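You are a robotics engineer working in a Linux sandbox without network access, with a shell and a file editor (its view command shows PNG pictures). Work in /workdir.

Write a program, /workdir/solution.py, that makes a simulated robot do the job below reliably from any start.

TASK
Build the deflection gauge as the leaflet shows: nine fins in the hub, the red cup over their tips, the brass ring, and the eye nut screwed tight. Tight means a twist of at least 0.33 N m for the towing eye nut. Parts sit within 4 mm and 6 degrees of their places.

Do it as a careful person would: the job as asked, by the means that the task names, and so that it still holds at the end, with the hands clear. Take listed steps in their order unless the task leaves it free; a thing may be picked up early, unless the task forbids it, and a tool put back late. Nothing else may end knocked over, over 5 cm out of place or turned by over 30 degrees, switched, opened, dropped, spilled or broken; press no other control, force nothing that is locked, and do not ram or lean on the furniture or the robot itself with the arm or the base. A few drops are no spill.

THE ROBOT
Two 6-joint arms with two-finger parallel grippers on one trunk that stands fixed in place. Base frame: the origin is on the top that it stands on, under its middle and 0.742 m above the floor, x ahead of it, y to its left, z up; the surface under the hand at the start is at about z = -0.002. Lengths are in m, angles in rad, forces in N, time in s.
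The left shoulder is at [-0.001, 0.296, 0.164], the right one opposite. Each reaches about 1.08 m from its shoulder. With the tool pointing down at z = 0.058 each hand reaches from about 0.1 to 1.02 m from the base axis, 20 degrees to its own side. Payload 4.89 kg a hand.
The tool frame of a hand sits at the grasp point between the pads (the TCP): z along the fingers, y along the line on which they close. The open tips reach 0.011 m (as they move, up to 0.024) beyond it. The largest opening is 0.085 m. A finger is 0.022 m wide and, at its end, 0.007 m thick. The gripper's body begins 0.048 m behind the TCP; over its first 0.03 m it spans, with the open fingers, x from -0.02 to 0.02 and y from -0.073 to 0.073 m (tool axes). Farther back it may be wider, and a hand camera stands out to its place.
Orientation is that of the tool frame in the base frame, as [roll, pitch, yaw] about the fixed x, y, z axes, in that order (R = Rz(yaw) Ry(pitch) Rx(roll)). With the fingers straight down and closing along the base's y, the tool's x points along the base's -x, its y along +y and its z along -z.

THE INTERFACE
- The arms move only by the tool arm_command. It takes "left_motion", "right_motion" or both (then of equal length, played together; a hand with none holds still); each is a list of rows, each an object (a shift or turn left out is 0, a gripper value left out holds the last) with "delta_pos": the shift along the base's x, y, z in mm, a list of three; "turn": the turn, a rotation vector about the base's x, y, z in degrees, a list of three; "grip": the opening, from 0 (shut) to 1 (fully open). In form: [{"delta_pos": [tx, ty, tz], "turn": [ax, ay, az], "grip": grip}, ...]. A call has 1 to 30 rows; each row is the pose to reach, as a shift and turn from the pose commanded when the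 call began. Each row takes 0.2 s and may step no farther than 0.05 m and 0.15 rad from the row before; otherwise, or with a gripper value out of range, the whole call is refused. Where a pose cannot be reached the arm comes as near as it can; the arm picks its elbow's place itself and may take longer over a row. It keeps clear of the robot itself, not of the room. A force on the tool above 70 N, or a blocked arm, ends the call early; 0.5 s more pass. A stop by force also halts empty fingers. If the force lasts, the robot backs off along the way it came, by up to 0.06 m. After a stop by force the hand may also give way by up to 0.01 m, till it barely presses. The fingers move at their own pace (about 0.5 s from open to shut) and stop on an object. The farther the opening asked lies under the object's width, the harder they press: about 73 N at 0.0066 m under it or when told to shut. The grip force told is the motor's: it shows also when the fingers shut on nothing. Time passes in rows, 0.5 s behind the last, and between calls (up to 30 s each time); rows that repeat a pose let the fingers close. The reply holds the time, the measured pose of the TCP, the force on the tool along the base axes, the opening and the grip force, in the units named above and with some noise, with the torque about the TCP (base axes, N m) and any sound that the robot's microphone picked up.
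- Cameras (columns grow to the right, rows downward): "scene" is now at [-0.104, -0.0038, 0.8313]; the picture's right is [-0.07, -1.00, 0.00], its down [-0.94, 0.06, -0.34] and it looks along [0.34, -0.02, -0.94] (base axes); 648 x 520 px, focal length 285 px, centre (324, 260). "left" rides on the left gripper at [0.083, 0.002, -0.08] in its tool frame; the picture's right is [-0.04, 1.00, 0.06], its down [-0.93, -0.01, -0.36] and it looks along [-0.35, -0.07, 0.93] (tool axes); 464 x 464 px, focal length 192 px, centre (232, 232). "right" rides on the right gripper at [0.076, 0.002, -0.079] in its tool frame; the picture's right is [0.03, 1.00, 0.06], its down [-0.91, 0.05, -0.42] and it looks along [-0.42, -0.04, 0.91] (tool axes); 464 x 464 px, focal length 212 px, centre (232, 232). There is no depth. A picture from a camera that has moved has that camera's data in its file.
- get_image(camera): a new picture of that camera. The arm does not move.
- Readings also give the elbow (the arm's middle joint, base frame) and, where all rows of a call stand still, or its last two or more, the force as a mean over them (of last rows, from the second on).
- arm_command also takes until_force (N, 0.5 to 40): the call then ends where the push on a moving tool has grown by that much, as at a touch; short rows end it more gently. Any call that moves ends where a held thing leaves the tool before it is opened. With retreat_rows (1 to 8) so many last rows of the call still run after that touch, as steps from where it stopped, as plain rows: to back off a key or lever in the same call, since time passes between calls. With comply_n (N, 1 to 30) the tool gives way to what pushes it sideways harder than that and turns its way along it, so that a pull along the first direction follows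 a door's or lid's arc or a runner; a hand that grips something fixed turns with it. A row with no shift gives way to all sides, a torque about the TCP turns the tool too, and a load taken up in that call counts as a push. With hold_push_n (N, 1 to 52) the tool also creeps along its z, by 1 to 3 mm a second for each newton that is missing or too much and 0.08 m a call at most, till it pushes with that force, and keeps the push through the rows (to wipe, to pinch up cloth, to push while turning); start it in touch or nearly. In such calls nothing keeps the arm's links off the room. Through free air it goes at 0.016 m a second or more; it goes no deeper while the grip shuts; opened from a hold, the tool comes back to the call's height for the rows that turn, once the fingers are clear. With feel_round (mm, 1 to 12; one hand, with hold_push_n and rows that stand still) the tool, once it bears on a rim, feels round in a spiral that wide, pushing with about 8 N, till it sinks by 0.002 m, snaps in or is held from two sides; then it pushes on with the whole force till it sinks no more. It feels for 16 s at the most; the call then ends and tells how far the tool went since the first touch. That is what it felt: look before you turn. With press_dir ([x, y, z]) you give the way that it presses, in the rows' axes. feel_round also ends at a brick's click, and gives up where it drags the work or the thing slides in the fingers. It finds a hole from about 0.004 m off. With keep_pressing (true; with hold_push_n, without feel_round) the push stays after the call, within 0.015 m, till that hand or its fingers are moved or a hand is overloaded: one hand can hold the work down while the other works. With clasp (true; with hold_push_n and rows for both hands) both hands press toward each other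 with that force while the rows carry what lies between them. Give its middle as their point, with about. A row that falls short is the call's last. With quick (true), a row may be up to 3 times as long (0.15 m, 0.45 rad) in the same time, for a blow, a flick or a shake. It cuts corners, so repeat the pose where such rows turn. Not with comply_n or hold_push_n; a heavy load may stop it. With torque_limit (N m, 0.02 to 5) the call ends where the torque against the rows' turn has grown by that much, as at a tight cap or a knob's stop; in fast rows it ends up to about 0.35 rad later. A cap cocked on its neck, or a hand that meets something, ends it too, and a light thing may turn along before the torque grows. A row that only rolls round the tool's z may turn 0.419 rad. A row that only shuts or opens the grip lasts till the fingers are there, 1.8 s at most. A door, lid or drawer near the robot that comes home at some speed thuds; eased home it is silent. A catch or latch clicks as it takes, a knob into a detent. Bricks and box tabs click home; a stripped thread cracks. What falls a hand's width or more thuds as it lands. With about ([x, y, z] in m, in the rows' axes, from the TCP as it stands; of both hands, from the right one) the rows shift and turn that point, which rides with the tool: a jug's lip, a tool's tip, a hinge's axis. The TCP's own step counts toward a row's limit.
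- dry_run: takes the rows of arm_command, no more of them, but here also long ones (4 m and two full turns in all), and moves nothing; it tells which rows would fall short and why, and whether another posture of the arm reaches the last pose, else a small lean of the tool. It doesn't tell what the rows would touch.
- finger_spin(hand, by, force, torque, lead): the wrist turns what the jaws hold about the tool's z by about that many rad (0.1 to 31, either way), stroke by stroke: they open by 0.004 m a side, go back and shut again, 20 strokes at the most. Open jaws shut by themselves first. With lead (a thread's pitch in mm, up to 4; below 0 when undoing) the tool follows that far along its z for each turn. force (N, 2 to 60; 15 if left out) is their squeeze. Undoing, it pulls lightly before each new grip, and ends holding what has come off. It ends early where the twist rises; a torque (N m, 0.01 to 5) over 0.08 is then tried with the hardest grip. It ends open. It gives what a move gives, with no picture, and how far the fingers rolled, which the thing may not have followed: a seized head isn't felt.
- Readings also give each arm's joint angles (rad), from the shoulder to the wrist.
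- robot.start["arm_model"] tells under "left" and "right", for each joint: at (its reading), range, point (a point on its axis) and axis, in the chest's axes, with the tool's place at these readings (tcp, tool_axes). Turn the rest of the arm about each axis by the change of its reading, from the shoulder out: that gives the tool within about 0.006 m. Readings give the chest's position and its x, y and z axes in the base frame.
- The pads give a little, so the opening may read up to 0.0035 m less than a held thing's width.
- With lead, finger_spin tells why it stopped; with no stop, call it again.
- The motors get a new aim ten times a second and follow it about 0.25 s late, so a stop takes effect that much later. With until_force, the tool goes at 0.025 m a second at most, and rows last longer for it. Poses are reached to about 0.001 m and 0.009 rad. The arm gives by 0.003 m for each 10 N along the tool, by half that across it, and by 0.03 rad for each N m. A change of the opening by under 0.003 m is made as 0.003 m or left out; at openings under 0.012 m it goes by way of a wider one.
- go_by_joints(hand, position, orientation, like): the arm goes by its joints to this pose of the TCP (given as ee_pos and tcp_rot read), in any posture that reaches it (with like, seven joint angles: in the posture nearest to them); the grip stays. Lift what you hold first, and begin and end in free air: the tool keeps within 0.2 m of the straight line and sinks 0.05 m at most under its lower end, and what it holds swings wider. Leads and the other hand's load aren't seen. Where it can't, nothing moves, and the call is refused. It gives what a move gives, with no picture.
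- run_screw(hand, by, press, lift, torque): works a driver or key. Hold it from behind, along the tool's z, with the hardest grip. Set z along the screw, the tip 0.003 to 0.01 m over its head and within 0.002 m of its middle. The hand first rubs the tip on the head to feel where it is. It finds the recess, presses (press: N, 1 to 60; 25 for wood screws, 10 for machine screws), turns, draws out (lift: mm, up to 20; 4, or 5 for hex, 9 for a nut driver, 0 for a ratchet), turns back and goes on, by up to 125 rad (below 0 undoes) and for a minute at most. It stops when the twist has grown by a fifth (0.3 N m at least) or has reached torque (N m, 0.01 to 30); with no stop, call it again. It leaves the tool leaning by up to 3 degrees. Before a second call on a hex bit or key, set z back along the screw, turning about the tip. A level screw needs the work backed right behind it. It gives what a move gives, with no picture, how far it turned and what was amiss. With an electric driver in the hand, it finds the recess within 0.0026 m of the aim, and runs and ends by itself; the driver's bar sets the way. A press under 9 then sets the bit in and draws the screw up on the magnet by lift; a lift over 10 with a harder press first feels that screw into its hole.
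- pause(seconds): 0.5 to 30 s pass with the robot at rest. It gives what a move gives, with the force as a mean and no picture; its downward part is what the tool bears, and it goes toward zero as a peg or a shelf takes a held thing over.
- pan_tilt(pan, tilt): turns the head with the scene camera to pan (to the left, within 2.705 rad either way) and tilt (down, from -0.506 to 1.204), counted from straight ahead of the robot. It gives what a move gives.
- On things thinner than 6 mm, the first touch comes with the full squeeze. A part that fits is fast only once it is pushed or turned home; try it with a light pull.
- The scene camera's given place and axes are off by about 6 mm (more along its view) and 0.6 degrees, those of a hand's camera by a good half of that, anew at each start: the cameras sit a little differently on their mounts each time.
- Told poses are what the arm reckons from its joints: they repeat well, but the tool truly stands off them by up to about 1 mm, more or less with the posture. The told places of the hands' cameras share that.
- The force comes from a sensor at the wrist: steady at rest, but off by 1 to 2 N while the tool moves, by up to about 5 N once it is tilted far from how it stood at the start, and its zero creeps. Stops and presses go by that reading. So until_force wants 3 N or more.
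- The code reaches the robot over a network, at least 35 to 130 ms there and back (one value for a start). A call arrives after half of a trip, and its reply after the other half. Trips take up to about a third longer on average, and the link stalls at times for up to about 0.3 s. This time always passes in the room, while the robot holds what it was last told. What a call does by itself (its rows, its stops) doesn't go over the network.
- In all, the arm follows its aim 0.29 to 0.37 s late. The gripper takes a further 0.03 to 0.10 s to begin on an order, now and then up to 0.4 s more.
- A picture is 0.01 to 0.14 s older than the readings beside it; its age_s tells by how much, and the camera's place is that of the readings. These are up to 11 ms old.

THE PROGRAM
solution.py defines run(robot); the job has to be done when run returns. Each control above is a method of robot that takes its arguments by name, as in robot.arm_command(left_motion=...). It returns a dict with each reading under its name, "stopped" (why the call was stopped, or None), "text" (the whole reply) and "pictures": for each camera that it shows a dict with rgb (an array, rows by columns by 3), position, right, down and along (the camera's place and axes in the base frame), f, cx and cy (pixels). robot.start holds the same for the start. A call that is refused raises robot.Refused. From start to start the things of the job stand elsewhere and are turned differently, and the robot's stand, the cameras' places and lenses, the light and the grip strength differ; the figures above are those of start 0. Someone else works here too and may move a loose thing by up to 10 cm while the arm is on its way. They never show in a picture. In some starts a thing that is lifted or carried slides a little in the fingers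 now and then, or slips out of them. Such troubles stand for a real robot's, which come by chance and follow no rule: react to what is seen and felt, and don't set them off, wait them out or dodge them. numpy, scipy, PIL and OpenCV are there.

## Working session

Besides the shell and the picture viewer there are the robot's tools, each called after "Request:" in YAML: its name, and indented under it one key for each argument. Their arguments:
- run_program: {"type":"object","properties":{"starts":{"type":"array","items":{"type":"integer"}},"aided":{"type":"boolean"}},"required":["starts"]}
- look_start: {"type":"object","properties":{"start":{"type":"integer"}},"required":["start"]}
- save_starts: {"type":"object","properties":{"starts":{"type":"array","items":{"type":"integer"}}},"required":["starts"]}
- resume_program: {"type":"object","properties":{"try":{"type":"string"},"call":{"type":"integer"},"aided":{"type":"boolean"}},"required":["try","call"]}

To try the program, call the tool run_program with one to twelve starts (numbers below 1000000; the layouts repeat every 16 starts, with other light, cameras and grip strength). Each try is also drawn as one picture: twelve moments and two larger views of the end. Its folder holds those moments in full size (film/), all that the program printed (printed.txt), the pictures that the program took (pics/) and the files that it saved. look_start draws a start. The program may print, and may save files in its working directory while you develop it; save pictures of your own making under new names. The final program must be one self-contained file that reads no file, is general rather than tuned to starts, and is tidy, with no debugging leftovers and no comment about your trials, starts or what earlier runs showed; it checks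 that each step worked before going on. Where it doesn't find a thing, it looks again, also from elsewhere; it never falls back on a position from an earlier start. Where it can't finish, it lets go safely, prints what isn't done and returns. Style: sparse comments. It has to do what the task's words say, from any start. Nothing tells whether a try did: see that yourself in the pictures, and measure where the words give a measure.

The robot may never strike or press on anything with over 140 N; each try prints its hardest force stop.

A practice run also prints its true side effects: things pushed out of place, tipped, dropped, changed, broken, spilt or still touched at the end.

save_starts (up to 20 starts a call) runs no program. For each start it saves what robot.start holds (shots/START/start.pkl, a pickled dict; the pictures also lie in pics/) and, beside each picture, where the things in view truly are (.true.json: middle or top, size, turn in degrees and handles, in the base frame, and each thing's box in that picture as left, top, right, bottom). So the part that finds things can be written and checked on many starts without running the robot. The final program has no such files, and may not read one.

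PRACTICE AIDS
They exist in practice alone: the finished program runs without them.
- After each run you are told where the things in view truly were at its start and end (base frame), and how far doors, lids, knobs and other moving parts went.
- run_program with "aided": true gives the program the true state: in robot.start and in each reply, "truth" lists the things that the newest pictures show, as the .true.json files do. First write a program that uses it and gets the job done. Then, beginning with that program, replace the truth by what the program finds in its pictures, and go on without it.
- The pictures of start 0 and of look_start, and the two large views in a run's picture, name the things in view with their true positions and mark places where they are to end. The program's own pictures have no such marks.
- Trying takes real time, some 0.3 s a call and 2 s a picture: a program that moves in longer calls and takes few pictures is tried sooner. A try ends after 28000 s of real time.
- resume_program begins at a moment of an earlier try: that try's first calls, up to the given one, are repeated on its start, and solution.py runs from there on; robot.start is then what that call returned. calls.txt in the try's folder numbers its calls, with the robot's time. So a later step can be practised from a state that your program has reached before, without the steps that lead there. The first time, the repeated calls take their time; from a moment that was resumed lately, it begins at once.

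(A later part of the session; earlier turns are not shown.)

```bash
cd /workdir && cat src/c_shapes.py src/d_sight.py
```

```text
# ---------------------------------------------------------------- the parts' shapes

MM = 0.001


class Shape:
    """Triangles, points with tangents on the sharp edges, and chords with normals on the curved faces."""

    def __init__(self, faces=(), edges=(), chords=()):
        self.faces = np.reshape(faces, (-1, 3, 3))
        self.edges = np.reshape(edges, (-1, 2, 3))
        self.chords = np.reshape(chords, (-1, 4, 3))

    def __add__(self, other):
        return Shape(*(np.concatenate(both) for both in zip(vars(self).values(), vars(other).values())))

    def placed(self, T):
        R = T[:3, :3].T
        return Shape(apply(T, self.faces), np.hstack([apply(T, self.edges[:, :1]), self.edges[:, 1:] @ R]),
                     np.hstack([apply(T, self.chords[:, :2]), self.chords[:, 2:] @ R]))

    def outline(self, eye):
        """Points and tangents on the sharp edges, and where the curved faces turn away from the eye."""
        a, b, m, n = self.chords.transpose(1, 0, 2)
        u, v = ((eye - a) * m).sum(1), ((eye - b) * n).sum(1)
        k = u * v < 0
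        t = (u[k] / (u[k] - v[k]))[:, None]
        points = a[k] + t * (b - a)[k]
        tangents = unit(np.cross(m[k] + t * (n - m)[k], eye - points))
        return np.vstack([self.edges[:, 0], points]), np.vstack([self.edges[:, 1], tangents])


def skin(grid):
    a, b, c, d = grid[:-1, :-1], grid[1:, :-1], grid[1:, 1:], grid[:-1, 1:]
    return Shape(np.stack([a, b, c, a, c, d], 2))


def strokes(corners, spacing, closed=True):
    corners, edges = np.array(corners, float), []
    for a, b in zip(corners if closed else corners[:-1], np.roll(corners, -1, 0)):
        n = round(np.linalg.norm(b - a) / spacing)
        edges += [((a + (b - a) * (k + 0.5) / n) * MM, unit(b - a)) for k in range(n)]
    return Shape(edges=edges)


def spokes(count):
    angles = np.linspace(0, 2 * np.pi, count + 1)
    return np.column_stack([np.cos(angles), np.sin(angles), 0 * angles])


def lathe(profile, sharp, spacing):
    """A turned part from (radius, height) pairs; sharp lists those that show as a circle."""
    profile, out = np.array(profile) * MM, spokes(32)
    shape = skin(np.array([r * spokes(16) + z * Z for r, z in profile]))
    for r, z in profile[list(sharp)]:
        shape += Shape(edges=[(r * u + z * Z, np.cross(Z, u)) for u in spokes(int(2 * np.pi * r / MM / spacing))[1:]])
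    for a, b in zip(profile, profile[1:]):
        normals = unit((b - a)[1] * out - (b - a)[0] * Z)
        n = round(abs(b - a)[1] / MM / spacing) if b[1] > a[1] else 0
        for r, z in (a + (b - a) * (k + 0.5) / n for k in range(n)):
            points = r * out + z * Z
            shape += Shape(chords=np.stack([points[:-1], points[1:], normals[:-1], normals[1:]], 1))
    return shape


def torus(major, minor):
    out, around = spokes(24)[:, None], spokes(16)[None]
    normals = out * around[..., :1] + Z * around[..., 1:2]
    grid = (major * out + minor * normals) * MM
    across = np.stack([grid[1:, :-1], grid[1:, 1:], normals[1:, :-1], normals[1:, 1:]], 2)
    along = np.stack([grid[:-1, 1::2], grid[1:, 1::2], normals[:-1, 1::2], normals[1:, 1::2]], 2)
    return skin(grid[:, ::2]) + Shape(chords=across) + Shape(chords=along)


def prism(section, half, middle, spacing):
    """A section of (x, z) corners, all in sight of its middle, drawn out along y."""
    rims = np.array([[(x, y, z) for x, z in section + section[:1]] for y in (-half, half)])
    hubs = np.array([[(middle[0], y, middle[1])] * (len(section) + 1) for y in (-half, half)])
    shape = skin(np.array([hubs[0], rims[0], rims[1], hubs[1]]) * MM)
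    for corners in [*rims, *rims.transpose(1, 0, 2)[1:]]:
        shape += strokes(corners, spacing if len(corners) > 2 else min(spacing, half * 0.7), closed=False)
    return shape


def rack_shape(slots):
    half = (slots - 1) * RACK_PITCH / MM / 2 + 18
    return (prism([(-36, 0), (36, 0), (36, 8), (-36, 8)], half, (0, 4), 8)
            + prism([(-28, 8), (22.2, 8), (22.2, 32.6), (-28, 32.6)], half, (0, 20), 8))


def rack_seats(slots):
    return [pose((-0.0155, (k - (slots - 1) / 2) * RACK_PITCH, 0.008)) for k in range(slots)]


FINS, RACK_PITCH = 9, 0.0435
HUB_SEATS = [flat_pose(0, 0, 0, 2 * np.pi * k / FINS) @ pose((0.0145, 0, 0.0082)) for k in range(FINS)]
SLOT_DEPTH, HUB_RADIUS, HUB_TOP, STUD_TOP = 0.0244, 0.0475, 0.0326, 0.2125
CUP_SEAT, RING_SEAT, NUT_SEAT = 0.158, 0.189, 0.1995

SLOT = strokes([(-0.5, -2.75, 24.5), (19, -2.75, 24.5), (19, 2.75, 24.5), (-0.5, 2.75, 24.5)], 3.5)
HUB = sum((SLOT.placed(seat) for seat in HUB_SEATS),
          lathe([(47.4, 0), (47.3, 32.7), (10.2, 32.7), (10.2, 192), (5.3, 197), (5.3, 212), (0, 212)], (0, 1, 3, 5), 5))
HUB_BASE = Shape(HUB.faces, HUB.edges[HUB.edges[:, 0, 2] < 0.05], HUB.chords[HUB.chords[:, 0, 2] < 0.1])
FIN_SECTION = [(0, 0), (18.5, 0), (18.5, 24.3), (31.4, 24.3), (60, 59), (60, 112), (27, 146.8), (8.1, 146.8),
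               (8.1, 157.7), (6, 159.8), (0, 159.8)]
FIN_CORNERS = np.insert(FIN_SECTION, 1, 0, axis=1) * MM
FIN = prism(FIN_SECTION, 2.5, (4, 80), 5)
CUP = lathe([(10.5, 12), (24, 12), (29, 0), (30.3, 0), (30.3, 14), (17.7, 18), (17.7, 30.5), (10.5, 30.5), (10.5, 12)],
            (0, 3, 4, 5, 6, 7), 3.5)
RING = lathe([(10.9, 0.4), (18.6, 0.4), (18.6, 10), (10.9, 10), (10.9, 0.4)], range(4), 2.5)
NUT = (lathe([(6, 12), (6, 0), (14.4, 0), (14.4, 13.6), (8.5, 20.7), (0, 20.7)], (1, 2, 3), 3)
       + torus(17.35, 5.1).placed(pose((0, 0, 0.0371), turn(Y * np.pi / 2))))
LEAFLET_HALF, LEAFLET_HEIGHT = np.array([0.0975, 0.2125]), 0.269
LEAFLET = prism([(-97.5, 0), (97.5, 0), (0, 269)], 212.5, (0, 90), 12)


# ---------------------------------------------------------------- pictures

def balls_in(solid):
    """A row of balls that about fills a solid."""
    frame, half, rim, is_round = solid
    k = 2 if is_round else half.argmax()
    radius = half[0] if is_round else np.sort(half)[1] + rim
    end = max(half[k] + rim - 0.6 * radius, 0)
    centres = apply(inverse(frame), np.linspace(-end, end, int(3 * end / radius) + 2)[:, None] * np.eye(3)[k])
    return np.column_stack([centres, np.full(len(centres), radius)])


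FIXED_BALLS = np.vstack([balls_in(solid) for solid in TRUNK + FEET["left"] + FEET["right"]])


def ball_ranges(eye, rays, balls):
    """How far each ray from the eye runs before it meets a ball."""
    centres = (balls[:, :3] - eye).astype(np.float32)
    outside = (centres ** 2).sum(1) - balls[:, 3].astype(np.float32) ** 2
    along = rays.astype(np.float32) @ centres[outside > 0].T
    inside = along ** 2 - outside[outside > 0]
    return np.where((inside > 0) & (along > 0), along - np.sqrt(np.abs(inside)), 9.0).min(-1)


def face_ranges(eye, rays, faces):
    """How far each ray from the eye runs before it meets a triangle."""
    if not len(rays):
        return np.zeros(0)
    axes = axes_from(unit((0.3, 0.5, 0.8)), rays.mean(0))
    rays, corners = (rays @ axes).astype(np.float32), ((faces - eye) @ axes).astype(np.float32)
    flat, spread = (v[..., :2] / np.maximum(v[..., 2:], 1e-4) for v in (corners, rays))
    a, b, c = corners[np.all((flat.max(1) > spread.min(0)) & (flat.min(1) < spread.max(0)), 1)].transpose(1, 0, 2)
    volume = (a * np.cross(b, c)).sum(1)
    real = np.abs(volume) > 1e-11
    u, v, w = (rays @ (np.cross(p, q)[real].T / volume[real]) for p, q in ((b, c), (c, a), (a, b)))
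    return 1 / np.where(np.minimum(np.minimum(u, v), w) >= 0, u + v + w, 0).max(1, initial=0.1)


def sample(image, pixels, method=cv2.INTER_LINEAR):
    pixels = np.asarray(pixels, np.float32)
    values = cv2.remap(image, pixels.reshape(len(pixels), -1, 2), None, method)
    return values.reshape(pixels.shape[:-1] + image.shape[2:])


def doubled(directions):
    """Directions at twice their angle, so that opposite ones are alike."""
    x, y = directions[..., 0], directions[..., 1]
    return np.stack([x * x - y * y, 2 * x * y], -1) / (x * x + y * y + 1e-18)[..., None]


def edge_field(image):
    """At each pixel, the doubled direction of the colour's steepest change, times that change."""
    level = cv2.GaussianBlur(image, (0, 0), 5) + 25
    gx, gy = (cv2.Scharr(image, cv2.CV_32F, k, 1 - k, scale=1 / 32) / level for k in (1, 0))
    field = np.dstack([(gx * gx - gy * gy) @ np.ones(3, np.float32), (2 * gx * gy) @ np.ones(3, np.float32)])
    return field / np.sqrt(np.hypot(field[..., :1], field[..., 1:]) + 1e-12)


def crests(field, grain):
    """The edge field thinned to its crests, with strong edges all counting alike."""
    strength = np.hypot(field[..., 0], field[..., 1]) + 1e-9
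    return field * ((strength / cv2.dilate(strength, np.ones((3, 3)))) ** 4 * strength
                    / (strength ** 2 + grain ** 2))[..., None]


class View:
    """One picture of a hand's camera."""

    def __init__(self, picture, hand, mount, robot_balls):
        u, _, vt = np.linalg.svd(np.column_stack([picture["right"], picture["down"], picture["along"]]))
        self.told, self.hand, self.mount = pose(picture["position"], u @ vt), hand, mount
        self.rgb, self.focal = cv2.GaussianBlur(np.asarray(picture["rgb"], np.float32), (0, 0), 0.55), picture["f"]
        self.centre = np.array([picture["cx"], picture["cy"]]) - 0.5
        self.extent = np.array(self.rgb.shape[1::-1])
        self.robot_balls = np.vstack([robot_balls, FIXED_BALLS])
        self.edges = edge_field(self.rgb)
        self.grain = 2.5 * float(np.median(np.linalg.norm(self.edges[:len(self.rgb) // 2], axis=-1))) + 0.005
        self.blurs = {}

    @property
    def T(self):
        return self.told @ self.mount

    @property
    def eye(self):
        return self.T[:3, 3]

    def project(self, points):
        local = apply(inverse(self.T), points)
        return self.centre + self.focal * local[..., :2] / np.maximum(local[..., 2:], 1e-3)

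    def rays(self, pixels):
        flat = (pixels - self.centre) / self.focal
        return unit(np.concatenate([flat, np.ones_like(flat[..., :1])], -1) @ self.T[:3, :3].T)

    def on_level(self, pixels, z):
        rays = self.rays(pixels)
        return self.eye + rays * (z - self.eye[2]) / rays[..., 2:]

    def frames(self, pixels):
        return np.all((pixels > 3) & (pixels < self.extent - 4), -1)

    def robot_ranges(self):
        grid = np.dstack(np.meshgrid(*(np.arange(1.5, n, 4) for n in self.extent)))
        ranges = cv2.erode(ball_ranges(self.eye, self.rays(grid), self.robot_balls), np.ones((3, 3)))
        return cv2.resize(ranges, tuple(self.extent), interpolation=cv2.INTER_NEAREST)

    def open_to(self, points):
        """The pixels of a grid of points, and which of them are in the picture and not behind the robot."""
        pixels = self.project(points)
        free = sample(self.robot_ranges, pixels, cv2.INTER_NEAREST) > np.linalg.norm(points - self.eye, axis=-1)
        return pixels, free & self.frames(pixels)

    def lines(self, blur):
        if blur not in self.blurs:
            field = cv2.GaussianBlur(crests(self.edges, self.grain), (0, 0), blur) * (1.5 + 1.3 * blur)
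            self.blurs[blur] = field / np.sqrt(1 + (field ** 2).sum(-1, keepdims=True))
        return self.blurs[blur]

    def outline(self, shape, T, size, blockers=None):
        """The shape's edge points and tangents that show here, in its own frame."""
        eye = self.eye
        points, tangents = shape.outline(apply(inverse(T), eye) / size)
        world = apply(T, points * size)
        ranges, rays = np.linalg.norm(world - eye, axis=1), unit(world - eye)
        keep = np.flatnonzero(self.frames(self.project(world)) & (np.abs((rays @ T[:3, :3] * tangents).sum(1)) < 0.98))
        keep = keep[ball_ranges(eye, rays[keep], self.robot_balls) > ranges[keep]]
        keep = keep[face_ranges(eye, rays[keep], apply(T, shape.faces * size)) > ranges[keep] - 0.0012]
        if blockers is not None:
            keep = keep[face_ranges(eye, rays[keep], blockers) > ranges[keep] - 0.002]
        keep = keep[np.unique(self.project(world[keep]) // 2 @ (1, 4096), return_index=True)[1]]
        return points[keep], tangents[keep]

    def normals(self, points, tangents):
        along = unit(self.project(points + 1e-4 * tangents) - self.project(points))
        return along[..., ::-1] * (1, -1)

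    def votes(self, points, tangents, blur):
        """How well a grid of points with tangents lies on edges."""
        pixels, shown = self.open_to(points)
        return (sample(self.lines(blur), pixels) * doubled(self.normals(points, tangents))).sum(-1) * shown

    def segments(self):
        """The end pixels of the straight edges."""
        found = [cv2.createLineSegmentDetector().detect(self.rgb[..., k].astype(np.uint8))[0] for k in (0, 2)]
        ends = np.concatenate([np.zeros((0, 2, 2))] + [lines.reshape(-1, 2, 2) for lines in found if lines is not None])
        return ends[np.linalg.norm(ends[:, 1] - ends[:, 0], axis=1) > 14]


def level_grid(low, high, cell, z):
    xs, ys = np.meshgrid(np.arange(low[0], high[0], cell), np.arange(low[1], high[1], cell))
    return np.dstack([xs, ys, np.full_like(xs, z)])


# ---------------------------------------------------------------- where the cameras really sit

def grain_matches(views, z, reach, cell=0.0015, half=13):
    """Pixels of pairs of views that show the same patch of the bench's grain."""
    grid, maps, found = level_grid((-0.15, -0.7), (0.7, 0.7), cell, z), [], []
    for view in views:
        pixels, shown = view.open_to(grid)
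        image = sample(np.log(view.rgb.mean(-1) + 25), pixels, cv2.INTER_CUBIC)
        shown = (shown & (unit(view.eye - grid)[..., 2] > 0.55)).astype(np.uint8)
        maps.append((cv2.GaussianBlur(image, (0, 0), 0.6) - cv2.GaussianBlur(image, (0, 0), 4),
                     cv2.erode(shown, np.ones((2 * (half + reach) + 1,) * 2), borderValue=0)))
    wide = half + reach
    for a, b in itertools.combinations(range(len(views)), 2):
        pairs = []
        for i, j in np.argwhere((maps[a][1] & maps[b][1])[::18, ::18]) * 18:
            likeness = cv2.matchTemplate(maps[b][0][i - wide:i + wide + 1, j - wide:j + wide + 1],
                                         maps[a][0][i - half:i + half + 1, j - half:j + half + 1], cv2.TM_CCOEFF_NORMED)
            _, best, _, (x, y) = cv2.minMaxLoc(likeness)
            if best < 0.75 or min(x, y) == 0 or max(x, y) == 2 * reach:
                continue
            n = likeness[y - 1:y + 2, x - 1:x + 2].astype(float).T
            skew = (n[2, 2] + n[0, 0] - n[0, 2] - n[2, 0]) / 4
            curve = -np.array([[n[2, 1] - 2 * n[1, 1] + n[0, 1], skew], [skew, n[1, 2] - 2 * n[1, 1] + n[1, 0]]])
            if np.linalg.eigvalsh(curve)[0] > 0.025:
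                shift = np.linalg.solve(curve, [n[2, 1] - n[0, 1], n[1, 2] - n[1, 0]]) / 2 + (x - reach, y - reach)
                pairs.append((grid[i, j], grid[i, j] + np.append(shift * cell, 0)))
        if pairs:
            first, second = np.transpose(pairs, (1, 0, 2))
            found.append((views[a], views[a].project(first), views[b], views[b].project(second)))
    return found


def calibrate(views, z):
    """Corrects the mount that one camera's views share till they agree about the bench; gives its height."""
    mount = views[0].mount
    x = np.array([*mount[:3, 3], *turn_vector(mount[:3, :3]), z])

    def misses(x, matches):
        mount[:] = pose(x[:3], turn(x[3:6]))
        apart = [(a.on_level(p, x[6]) - b.on_level(q, x[6]))[:, :2].ravel() / MM for a, p, b, q in matches]
        return np.concatenate(apart + [x * 30])

    for reach in (8, 3):
        matches = grain_matches(views, x[6], reach)
        for scale in (2.0, 0.3):
            x = optimize.least_squares(misses, x, args=(matches,), loss="cauchy", f_scale=scale, x_scale=0.01).x
        left = np.abs(misses(x, matches))
    return x[6], int((left < 0.6).sum() // 2)


# ---------------------------------------------------------------- fitting shapes to edges

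class Slack:
    """How far a pose may be off: shifts and turns in a frame, and a share of the size."""

    def __init__(self, frame, shifts, turns, size=0.0):
        self.frame = frame
        self.spread = np.array([*np.broadcast_to(shifts, 3), *np.broadcast_to(turns, 3), size])

    def moves(self, steps):
        steps = np.atleast_2d(steps) * self.spread
        moves = np.tile(np.eye(4), (len(steps), 1, 1))
        moves[:, :3, :3], moves[:, :3, 3] = turn(steps[:, 3:6]), steps[:, :3]
        return self.frame @ moves @ inverse(self.frame), np.exp(steps[:, 6])

    def carry(self, steps, T, size, points):
        moves, growth = self.moves(steps)
        poses = moves @ T
        return size * growth[:, None, None] * (points @ poses[:, :3, :3].transpose(0, 2, 1)) + poses[:, None, :3, 3]


class Fit:
    """A shape's pose, found by laying its edges on those in the views."""

    def __init__(self, shape, T, size, slack, views, blockers=None):
        self.shape, self.first, self.slack, self.views, self.blockers = shape, (T, size), slack, views, blockers
        self.step = np.zeros(7)
        self.points, self.support = np.zeros((0, 3)), np.zeros(0)

    @property
    def count(self):
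        return len(self.support)

    @property
    def score(self):
        return self.support.sum() / max(self.count, 1)

    @property
    def T(self):
        return self.slack.moves(self.step)[0][0] @ self.first[0]

    @property
    def size(self):
        return self.slack.moves(self.step)[1][0] * self.first[1]

    def sighted(self, most):
        T, size, rng = self.T, self.size, np.random.default_rng(0)
        for view in self.views:
            points, tangents = view.outline(self.shape, T, size, self.blockers)
            keep = rng.permutation(len(points))[:most]
            if len(keep) > 3:
                yield view, points[keep], view.normals(apply(T, points[keep] * size), tangents[keep] @ T[:3, :3].T)

    def search(self, blurs=(4, 2, 2, 1), tries=500):
        """Tries many poses within the slack, closing in on the best."""
        rng, sighted = np.random.default_rng(0), list(self.sighted(max(50, 400 // len(self.views))))
        if sighted:
            best, spread = self.step[None], 1.0
            for blur in blurs:
                steps = np.vstack([best, best[rng.integers(len(best), size=tries)] + rng.normal(0, spread, (tries, 7))])
                votes = [(sample(view.lines(blur), view.project(self.slack.carry(steps, *self.first, points)))
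                          * doubled(normals)).sum(-1) for view, points, normals in sighted]
                scores = np.hstack(votes).mean(1) - 0.004 * (steps[:, self.slack.spread > 0] ** 2).sum(1)
                best, spread = steps[np.argsort(-scores)[:tries // 50]], spread * 0.4
            self.step = best[0]
        return self

    def refine(self, reaches=(4, 2.5, 1.5)):
        for reach in reaches:
            offsets, rates, peaks, places = np.arange(-reach - 1, reach + 1.1, 0.5), [], [], []
            sighted = list(self.sighted(400))
            if not sighted:
                self.points, self.support = np.zeros((0, 3)), np.zeros(0)
                break
            for view, points, normals in sighted:
                probes = self.step + np.vstack([np.zeros(7), 1e-3 * np.eye(7)])
                pixels = view.project(self.slack.carry(probes, *self.first, points))
                rates.append(((pixels[1:] - pixels[0]) * normals).sum(-1).T / 1e-3)
                across = sample(view.edges, pixels[0][:, None] + offsets[:, None] * normals[:, None], cv2.INTER_CUBIC)
                strength = (across * doubled(normals)[:, None]).sum(-1) / view.grain
                before, at, after = strength[:, :-2], strength[:, 1:-1], strength[:, 2:]
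                aligned = at * view.grain > 0.6 * np.linalg.norm(across[:, 1:-1], axis=-1)
                peaks.append(np.where(aligned & (at > before) & (at >= after), at ** 2 / (at ** 2 + 1), 0))
                places.append(offsets[1:-1] + 0.25 * (after - before) / np.maximum(2 * at - before - after, 1e-6))
            rates, peaks, places = np.vstack(rates), np.vstack(peaks), np.vstack(places)
            change, rows = np.zeros(7), np.arange(len(rates))
            for width in np.geomspace(reach * 0.8, max(reach * 0.3, 0.7), 6):
                pull = peaks * np.exp(-0.5 * ((places - (rates @ change)[:, None]) / width) ** 2)
                pick = pull.argmax(1)
                weighted = rates.T * pull[rows, pick] / (1 + width ** 2)
                stiffness = weighted @ rates + np.eye(7)
                change = np.linalg.solve(stiffness, weighted @ places[rows, pick] - self.step)
            self.step = self.step + change
            self.points, self.support = np.vstack([points for _, points, _ in sighted]), pull.max(1)
        return self
```

```bash
cd /workdir && cat src/e_find.py src/f_things.py
```

```text
# ---------------------------------------------------------------- finding things

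BENCH_AREA = np.array([(-0.16, -0.62), (0.56, 0.62)])


class Level:
    """The edges that the views agree on in one level plane."""
    CELL = 0.002

    def __init__(self, views, z, area=BENCH_AREA):
        self.z, self.grid = z, level_grid(*area, self.CELL, z)
        field, weights = np.zeros((*self.grid.shape[:2], 2), np.float32), 0.5
        for view in views:
            pixels, shown = view.open_to(self.grid)
            ranges = np.linalg.norm(view.eye - self.grid, axis=-1)
            weight = shown * np.clip(((view.eye[2] - z) / ranges - 0.35) / 0.4, 0, 1) * np.minimum(0.45 / ranges, 2)
            if weight.any():
                edges = edge_field(sample(view.rgb, pixels))
                grain = 2.5 * np.median(np.linalg.norm(edges[weight > 0], axis=-1)) + 0.005
                field += crests(edges, grain) * weight[..., None]
                weights = weights + weight[..., None]
        field /= weights
        self.field = cv2.GaussianBlur(field, (0, 0), 1) - cv2.GaussianBlur(field, (0, 0), 8)

    def likely(self, shape, size, rests, count):
        """The poses, each a rest shifted along the bench, where the shape's edges at this level fit best."""
        maps = []
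        for T in rests:
            points, tangents = shape.placed(pose(axes=T[:3, :3])).outline(Z * 100)
            points = points * size + T[:3, 3]
            keep = (np.abs(points[:, 2] - self.z) < 0.012) & (np.abs(tangents[:, 2]) < 0.8)
            cells = np.round(points[keep, :2] / self.CELL).astype(int)
            half = np.abs(cells).max()
            kernel = np.zeros((2 * half + 1, 2 * half + 1, 2), np.float32)
            np.add.at(kernel, (cells[:, 1] + half, cells[:, 0] + half), -doubled(tangents[keep]) / keep.sum())
            maps.append(sum(cv2.filter2D(self.field[..., k], -1, kernel[..., k], borderType=cv2.BORDER_CONSTANT)
                            for k in (0, 1)))
        return peaks(maps, rests, self.grid, count)


def peaks(maps, rests, grid, count):
    which, best, found = np.argmax(maps, 0), np.max(maps, 0), []
    for _ in range(count):
        x, y = cv2.minMaxLoc(best)[3]
        found.append(shifted(rests[which[y, x]], grid[y, x] * (1, 1, 0)))
        cv2.circle(best, (x, y), 14, -1, -1)
    return found


def spun(T, count, whole=2 * np.pi):
    return [flat_pose(0, 0, 0, whole * k / count) @ T for k in range(count)]


def nearest_views(views, point, count):
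    """The views that show a point best."""
    around = point + np.vstack([np.eye(3), -np.eye(3)[:2]])[None] * 0.025
    worth = [view.open_to(around)[1].mean() / np.linalg.norm(view.eye - point) for view in views]
    return [views[k] for k in np.argsort(worth)[::-1][:count]]


def on_bench(T, shift, yaw, size=0.0):
    return Slack(pose(T[:3, 3]), (shift, shift, 0.0005), (0, 0, yaw), size)


def find_hub(views, bench):
    guesses = Level(views, bench + HUB_TOP * 0.96).likely(HUB, 0.96, spun(pose(Z * bench), 4, 2 * np.pi / FINS), 3)
    fits = [Fit(HUB, T, 0.96, on_bench(T, 0.002, 0.08, 0.06), nearest_views(views, T[:3, 3] + Z * 0.03, 8))
            for T in guesses]
    return max((fit.search().refine() for fit in fits), key=lambda fit: fit.score)


def faces_of(shape, T, size):
    return apply(T, shape.faces * size)


def in_slot(T, size, lean):
    return Slack(T @ pose(np.array([0.009, 0, 0.012]) * size), (0.001, 0.001, 0.0005), (lean, lean / 2, 0.03))


def fit_rack(views, T, size, slots):
    """Fits of a rack and then of each fin in it, which may lean in its slot."""
    def fin_faces(T):
        return [faces_of(FIN.placed(seat), T, size) for seat in rack_seats(slots)]

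    rack = Fit(rack_shape(slots), T, size, on_bench(T, 0.005, 0.04), views, np.vstack(fin_faces(T)))
    T = rack.search((4, 2, 1), 200).refine().T
    fits, faces = [rack], fin_faces(T) + [faces_of(rack.shape, T, size)]
    for k, seat in enumerate(rack_seats(slots)):
        foot = T @ grown(seat, size)
        fin = Fit(FIN, foot, size, in_slot(foot, size, 0.06), views, np.vstack(faces[:k] + faces[k + 1:]))
        fits.append(fin.search((2, 1), 200).refine((2.5, 1.5)))
    return fits


def find_racks(views, bench, size):
    """For each rack, the fits of the rack and of its fins."""
    seeds, racks = [], []
    ledge, foot = np.array([0.013, 0, 0.147]) * size, np.array([0.009, 0, 0.012]) * size
    rests = spun(pose((-ledge[0], 0, bench + 0.008)), 36)
    for T in Level(views, bench + 0.155 * size).likely(FIN, size, rests, 24):
        near = nearest_views(views, T[:3, 3] + Z * 0.08, 7)
        for G in (T, turned_about(T, apply(T, ledge), Z * np.pi)):
            slack = Slack(G @ pose(ledge), (0.006, 0.002, 0.0005), (0.05, 0.02, 0.12))
            seeds.append(Fit(FIN, G, size, slack, near).search().refine((2.5, 1.5)))
    for seed in sorted(seeds, key=lambda fit: -fit.score)[:FINS + 3]:
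        fins = [fit for rack in racks for fit in rack[1:]]
        if len(fins) < FINS and all(gap(seed.T, fin.T)[0] > 0.05 for fin in fins):
            upright = flat_pose(*apply(seed.T, foot)[:2], bench + 0.02 * size, yaw_of(seed.T)) @ pose(-foot)
            rack = max((fit_rack(seed.views, upright @ inverse(grown(seat, size)), size, slots)
                        for slots in (4, 5) for seat in rack_seats(slots)),
                       key=lambda fits: sum(fit.score - 0.22 for fit in fits))
            if np.median([fit.score for fit in rack]) > 0.3:
                racks.append(rack)
    return racks


def best_apart(scores, marks, least, count):
    """The indices of the best scores whose marks differ from those of all better ones."""
    left, best = np.argsort(-scores), []
    while len(left) and len(best) < count:
        best.append(left[0])
        left = left[np.abs(marks[left] - marks[left[0]]).max(1) > least]
    return best


def edges_in_space(views, low, high, solids):
    """The ends of straight edges within a box that the views agree on and that no known solid accounts for."""
    found = [np.zeros((0, 2, 3))]
    for a, b in itertools.permutations(views, 2):
        rays, planes = a.rays(a.segments), np.cross(*b.rays(b.segments).transpose(1, 0, 2))
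        ranges = planes @ (b.eye - a.eye) / (rays @ planes.T + 1e-12)
        ends = (a.eye + ranges.transpose(0, 2, 1)[..., None] * rays[:, None]).reshape(-1, 2, 3)
        length = np.linalg.norm(ends[:, 1] - ends[:, 0], axis=1)
        found.append(ends[np.all((ends > low) & (ends < high), (1, 2)) & (length > 0.03) & (length < 0.18)])
    ends = np.concatenate(found)
    ends = ends[::len(ends) // 30000 + 1]
    if not len(ends):
        return ends
    points, along = np.linspace(ends[:, 0], ends[:, 1], 10, axis=1), (ends[:, 1] - ends[:, 0])[:, None]
    scores = sum(view.votes(points, unit(along), 1).mean(1) for view in views) * np.linalg.norm(along[:, 0], axis=1) ** 0.25
    scores[np.median(solid_distances(points[:, 1::3], solids).min(-1), axis=1) < 0.003] = 0
    return ends[best_apart(scores, np.hstack([ends.mean(1), np.abs(along[:, 0]) / 2]), 0.008, 60)]


def fins_along(ends, size):
    """Poses in which one of a fin's long edges begins or ends with a given edge."""
    corners, length, poses = FIN_CORNERS * size, np.linalg.norm(ends[1] - ends[0]), []
    rolls = np.array(spun(np.eye(4), 24))
    for edge in np.stack([corners, np.roll(corners, 1, 0)], 1):
        if length - 0.01 < np.linalg.norm(edge[1] - edge[0]) > 0.035:
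            for (a, b), (c, d) in itertools.product((ends, ends[::-1]), (edge, edge[::-1])):
                poses += list(pose(a, axes_from(unit((0.3, 0.5, 0.8)), b - a)) @ rolls @ inverse(pose(c, axes_from(Y, d - c))))
    return poses


def find_stray_fin(views, size, low, high, solids, blockers):
    """Fits of a fin in any pose within a box."""
    poses = np.array([T for ends in edges_in_space(views, low, high, solids) for T in fins_along(ends, size)]).reshape(-1, 4, 4)
    points, tangents = (rows @ poses[:, :3, :3].transpose(0, 2, 1) for rows in strokes(FIN_CORNERS / MM, 10).edges.transpose(1, 0, 2))
    points = points * size + poses[:, None, :3, 3]
    keep = np.flatnonzero(points[..., 2].min(1) > low[2] - 0.006)
    if not len(keep):
        return []
    votes = sum(view.votes(points[keep], tangents[keep], 3) for view in views)
    scores = np.sort([part.mean(1) for part in np.array_split(votes, 8, axis=1)], axis=0)[:6].mean(0)
    likely = keep[best_apart(scores, points[keep, ::10].reshape(len(keep), -1), 0.015, 80)]
    likely = likely[np.median(solid_distances(points[likely], solids).min(-1), axis=1) > 0.004][:16]
    fits = [Fit(FIN, poses[k], size, Slack(pose(points[k].mean(0)), 0.004, 0.1), views, blockers) for k in likely]
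    return [fit.search().refine() for fit in fits]


def tints(view, points):
    """How red and how blue a grid of points looks, and which of them the view shows."""
    pixels, shown = view.open_to(points)
    return np.log(sample(view.rgb, pixels) + 8) @ np.array([(1, -0.5), (-1, -0.5), (0, 1)]), shown


def standing_out(fit, tint):
    """How much more of a tint a fitted thing has than most of what lies around it."""
    inner = faces_of(fit.shape, fit.T, fit.size).mean(1)
    outer = inner.mean(0) + spokes(32) * (0.012 + 0.6 * np.ptp(inner, axis=0).max())
    seen = [[colours[shown] @ tint for colours, shown in (tints(view, inner[None]), tints(view, outer[None]))]
            for view in fit.views]
    return np.median([a.mean() - np.quantile(b, 0.75) for a, b in seen if len(a) and len(b)] or [0.0])


def bare_bench(views, bench):
    """A grid on the bench, and where enough views show the colour of its wood."""
    grid = level_grid((-0.45, -0.7), (0.75, 0.7), 0.005, bench)
    middle = np.all(np.abs(grid[..., :2] - (0.16, 0)) < (0.16, 0.33), -1)
    votes = 0
    for hand in HANDS:
        tint, shown = map(np.array, zip(*(tints(view, grid) for view in views if view.hand == hand)))
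        blue = tint[..., 1] - np.median(tint[shown & middle, 1])
        votes = votes + (shown * ((np.abs(blue + 0.1) < 0.2) - 0.15)).sum(0)
    return grid, (votes > 0).astype(np.float32)


def find_leaflet(views, grid, bare):
    """The leaflet's stand, sought where the bench's colour has a hole of its size."""
    rests, maps = spun(pose(Z * grid[0, 0, 2]), 24, np.pi), []
    for T in rests:
        out = (np.abs(apply(inverse(T), level_grid((-0.28, -0.28), (0.281, 0.281), 0.005, 0))[..., :2]) - LEAFLET_HALF)
        inside, around = out.max(-1) < 0, np.abs(out.max(-1) - 0.025) < 0.025
        maps.append(cv2.filter2D(bare, -1, around / around.sum() - inside / inside.sum(), borderType=cv2.BORDER_CONSTANT))
    fits = [Fit(LEAFLET, T @ pose(Y * k * 0.03), 1.0, Slack(T, (0.01, 0.02, 0), (0, 0, 0.06), 0.06), views)
            for T in peaks(maps, rests, grid, 4) for k in (-1, 0, 1)]
    return max((fit.search((8, 4, 4, 2, 1)).refine() for fit in fits), key=lambda fit: (fit.score - 0.1) * fit.count)


# ---------------------------------------------------------------- the things and how they can be held

Grasp = collections.namedtuple("Grasp", "T width opening cost")


def pinch(tips, width, play, cost):
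    """The grasp that brings the finger tips to a pose."""
    return Grasp(tips @ pose(-Z * finger_reach(width)), width, min(width + play, FULL_OPEN), cost)


def round_grasps(floor, width, pitches=(0, 0.3, -0.3, 0.6, -0.6)):
    """Grasps across an upright cylinder that keep the finger tips above a floor."""
    return [pinch(tool_down(Z * (floor + 0.005 * abs(pitch)), yaw, pitch) @ pose(-X * 0.006 * np.sign(pitch)),
                  width, 0.014, 1.5 * abs(pitch))
            for pitch in pitches for yaw in np.arange(24) * np.pi / 12]


def slab(a, b, depth, half):
    """A block that lies to the left of the edge from a to b, both given as (x, z) in mm."""
    a, b = (np.array([x, 0, z]) * MM for x, z in (a, b))
    inward = np.cross(unit(b - a), Y)
    return block(pose((a + b + inward * depth * MM) / 2, axes_from(b - a, inward)),
                 (np.linalg.norm(b - a) / 2, half * MM, depth * MM / 2))


class Thing:
    name, shape, body, middle, tint = "", None, (), np.zeros(3), (0.0, 0.0)

    def __init__(self, T, size):
        self.T, self.size, self.seat = T, size, None

    @property
    def centre(self):
        return apply(self.T, self.middle * self.size)

    @property
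    def faces(self):
        return faces_of(self.shape, self.T, self.size)

    @property
    def upright(self):
        return self.T[2, 2] > 0.9

    def solids(self):
        return [(grown(frame, self.size) @ inverse(self.T), half * self.size, rim * self.size, is_round)
                for frame, half, rim, is_round in self.body]

    def balls(self, T):
        points = np.vstack([self.shape.edges[:, 0], self.shape.chords[:, 0]])
        points = points[np.unique(np.round(points / 0.014), axis=0, return_index=True)[1]]
        return np.column_stack([apply(T, points * self.size), np.full(len(points), 0.002)])

    def rests(self):
        """For each face that it may lie on: its pose on the bench, and how many headings look different."""
        return [(np.eye(4), 1)]

    def grasps(self):
        """Grasps, in its own frame, with which it can be put in its place."""
        return []

    def passing_grasps(self):
        """Grasps with which it can only be handed to the other hand."""
        return []


class Leaflet(Thing):
    name, shape = "leaflet", LEAFLET
    body = slab((97.5, 0), (0, 269), 8, 215), slab((0, 269), (-97.5, 0), 8, 215), slab((-50, 0), (50, 0), 130, 215)


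class Rack(Thing):
    name, middle = "rack", Z * 0.02

    def __init__(self, T, size, slots):
        super().__init__(T, size)
        self.shape, self.slots = rack_shape(slots), [T @ grown(seat, size) for seat in rack_seats(slots)]
        half = self.shape.faces[..., 1].max() / MM
        self.body = slab((-36, 0), (36, 0), 8, half), slab((-28, 0), (22.2, 0), 33, half)


class Hub(Thing):
    name, shape, middle = "hub", HUB, Z * HUB_TOP
    body = drum(0, 0, 0, HUB_TOP, HUB_RADIUS), drum(0, 0, 0, 0.194, 0.0102), drum(0, 0, 0, STUD_TOP, 0.0055)

    def rests(self):
        return [(np.eye(4), 36)]

    def grasps(self):
        return round_grasps(0.171 * self.size, 0.0204 * self.size, (0, 0.3, -0.3))


class Fin(Thing):
    name, shape, middle, tint = "fin", FIN, np.array([0.028, 0, 0.085]), (0.0, 0.2)
    body = (slab((0, 160), (0, 0), 8.1, 2.5), slab((0, 147), (0, 24), 28, 2.5), slab((60, 45), (60, 112), 35, 2.5),
            slab((60, 112), (27, 147), 24, 2.5))

    def rests(self):
        return [(pose(Z * 0.0025, turn(X * side * np.pi / 2)) @ pose(-self.middle), 36) for side in (-1, 1)]

    def face_grasps(self, x, z, leans, cost=0.0):
        return [pinch(tool_down(np.array([x, 0, z]) * self.size, yaw, lean * np.cos(yaw)) @ pose(Z * 0.018),
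                      0.005 * self.size, 0.011, cost + 2 * abs(lean - leans[0]) + yaw / 2)
                for lean in leans for yaw in (0, np.pi)]

    def grasps(self):
        return self.face_grasps(0.034, 0.129, (0.1, 0.2, 0.45, 0.75)) + self.face_grasps(0.04, 0.13, (0, -0.15, -0.3), 0.5)

    def steadying_grasps(self):
        return self.face_grasps(0.054, 0.098, (1.0, 0.8, 1.2))

    def passing_grasps(self):
        across = [pose(np.array([0.03, 0, z]) * self.size, axes_from(Z * end, Y * side)) @ pose(Z * 0.0012)
                  for z in (0.072, 0.1) for end in (-1, 1) for side in (-1, 1)]
        return [pinch(T, 0.06 * self.size, 0.014, 0) for T in across] + self.face_grasps(0.04, 0.08, (1.6, 1.2, 2.0))


class Cup(Thing):
    name, shape, middle, tint = "red cup", CUP, Z * 0.014, (0.3, 0.0)
    body = drum(0, 0, 0, 0.016, 0.0303), drum(0, 0, 0, 0.0305, 0.0177)
    OVER = pose(Z * 0.0305, turn(X * np.pi))

    def rests(self):
        return [(np.eye(4), 1), (self.OVER, 1)]

    def grasps(self):
        return round_grasps(0.018 * self.size + 0.002, 0.0354 * self.size)

    def passing_grasps(self):
        return [grasp._replace(T=grown(self.OVER, self.size) @ grasp.T)
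                for grasp in round_grasps(0.019 * self.size, 0.0606 * self.size)]


class Ring(Thing):
    name, shape, middle, tint = "brass ring", RING, Z * 0.005, (0.0, -0.3)
    body = [drum(0, 0, 0, 0.01, 0.0186)]

    def grasps(self):
        return round_grasps(0.002, 0.0372 * self.size)


class Nut(Thing):
    name, shape, middle, tint = "eye nut", NUT, Z * 0.0371, (0.0, 0.6)
    body = drum(0, 0, 0, 0.02, 0.0144), block(pose(Z * 0.037), (0.0051, 0.022, 0.022))

    def rests(self):
        return [(pose((-0.0362, 0, 0.0178), turn(Y * 1.792) @ turn(Z * np.pi)), 12), (np.eye(4), 12)]

    def grasps(self):
        return [pinch(tool_down(Z * (0.0207 * self.size + 0.002), yaw), 0.0102 * self.size, 0.02, 0)
                for yaw in (-np.pi / 2, np.pi / 2)]

    def passing_grasps(self):
        collar = pose(Z * (0.0155 * self.size - 0.011))
        return [pinch(collar @ pose(axes=turn(Z * (side + roll)) @ turn(Y * lean) @ axes_from(Z * end, -X)) @ pose(Z * 0.006),
                      0.0288 * self.size, 0.014, abs(roll) + abs(lean) + 0.2 * end)
                for side in (0, np.pi) for roll in (0, 0.25, -0.25) for lean in (0, 0.3, 0.6, -0.2) for end in (-1, 1)]


def worth_of(fit, thing):
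    return fit.score * min(1.0, fit.count / 50) + standing_out(fit, thing.tint)


def find_loose(thing, shape, views, bench, area, others):
    """Fits of a thing at the likeliest places where it may rest on the bench within an area."""
    size, fits = thing.size, []
    solids = [solid for other in others for solid in other.solids()] + TRUNK + FEET["left"] + FEET["right"]
    blockers = np.vstack([other.faces for other in others])
    for rest, headings in thing.rests():
        rest = shifted(grown(rest, size), Z * bench)
        level = Level(views, apply(rest, thing.middle * size)[2], area)
        for T in level.likely(shape, size, spun(rest, headings), 6):
            centre = apply(T, thing.middle * size)
            if solid_distances(centre[None], solids).min() > 0.002:
                near, slack = nearest_views(views, centre, 6), on_bench(pose(centre), 0.002, 0.15)
                fits += [Fit(shape, turned_about(T, centre, Z * yaw), size, slack, near, blockers)
                         for yaw in np.linspace(0, 2 * np.pi, min(headings, 12), endpoint=False)]
    return [fit.search((2, 2, 1), 150).refine((2.5, 1.5)) for fit in fits]
```

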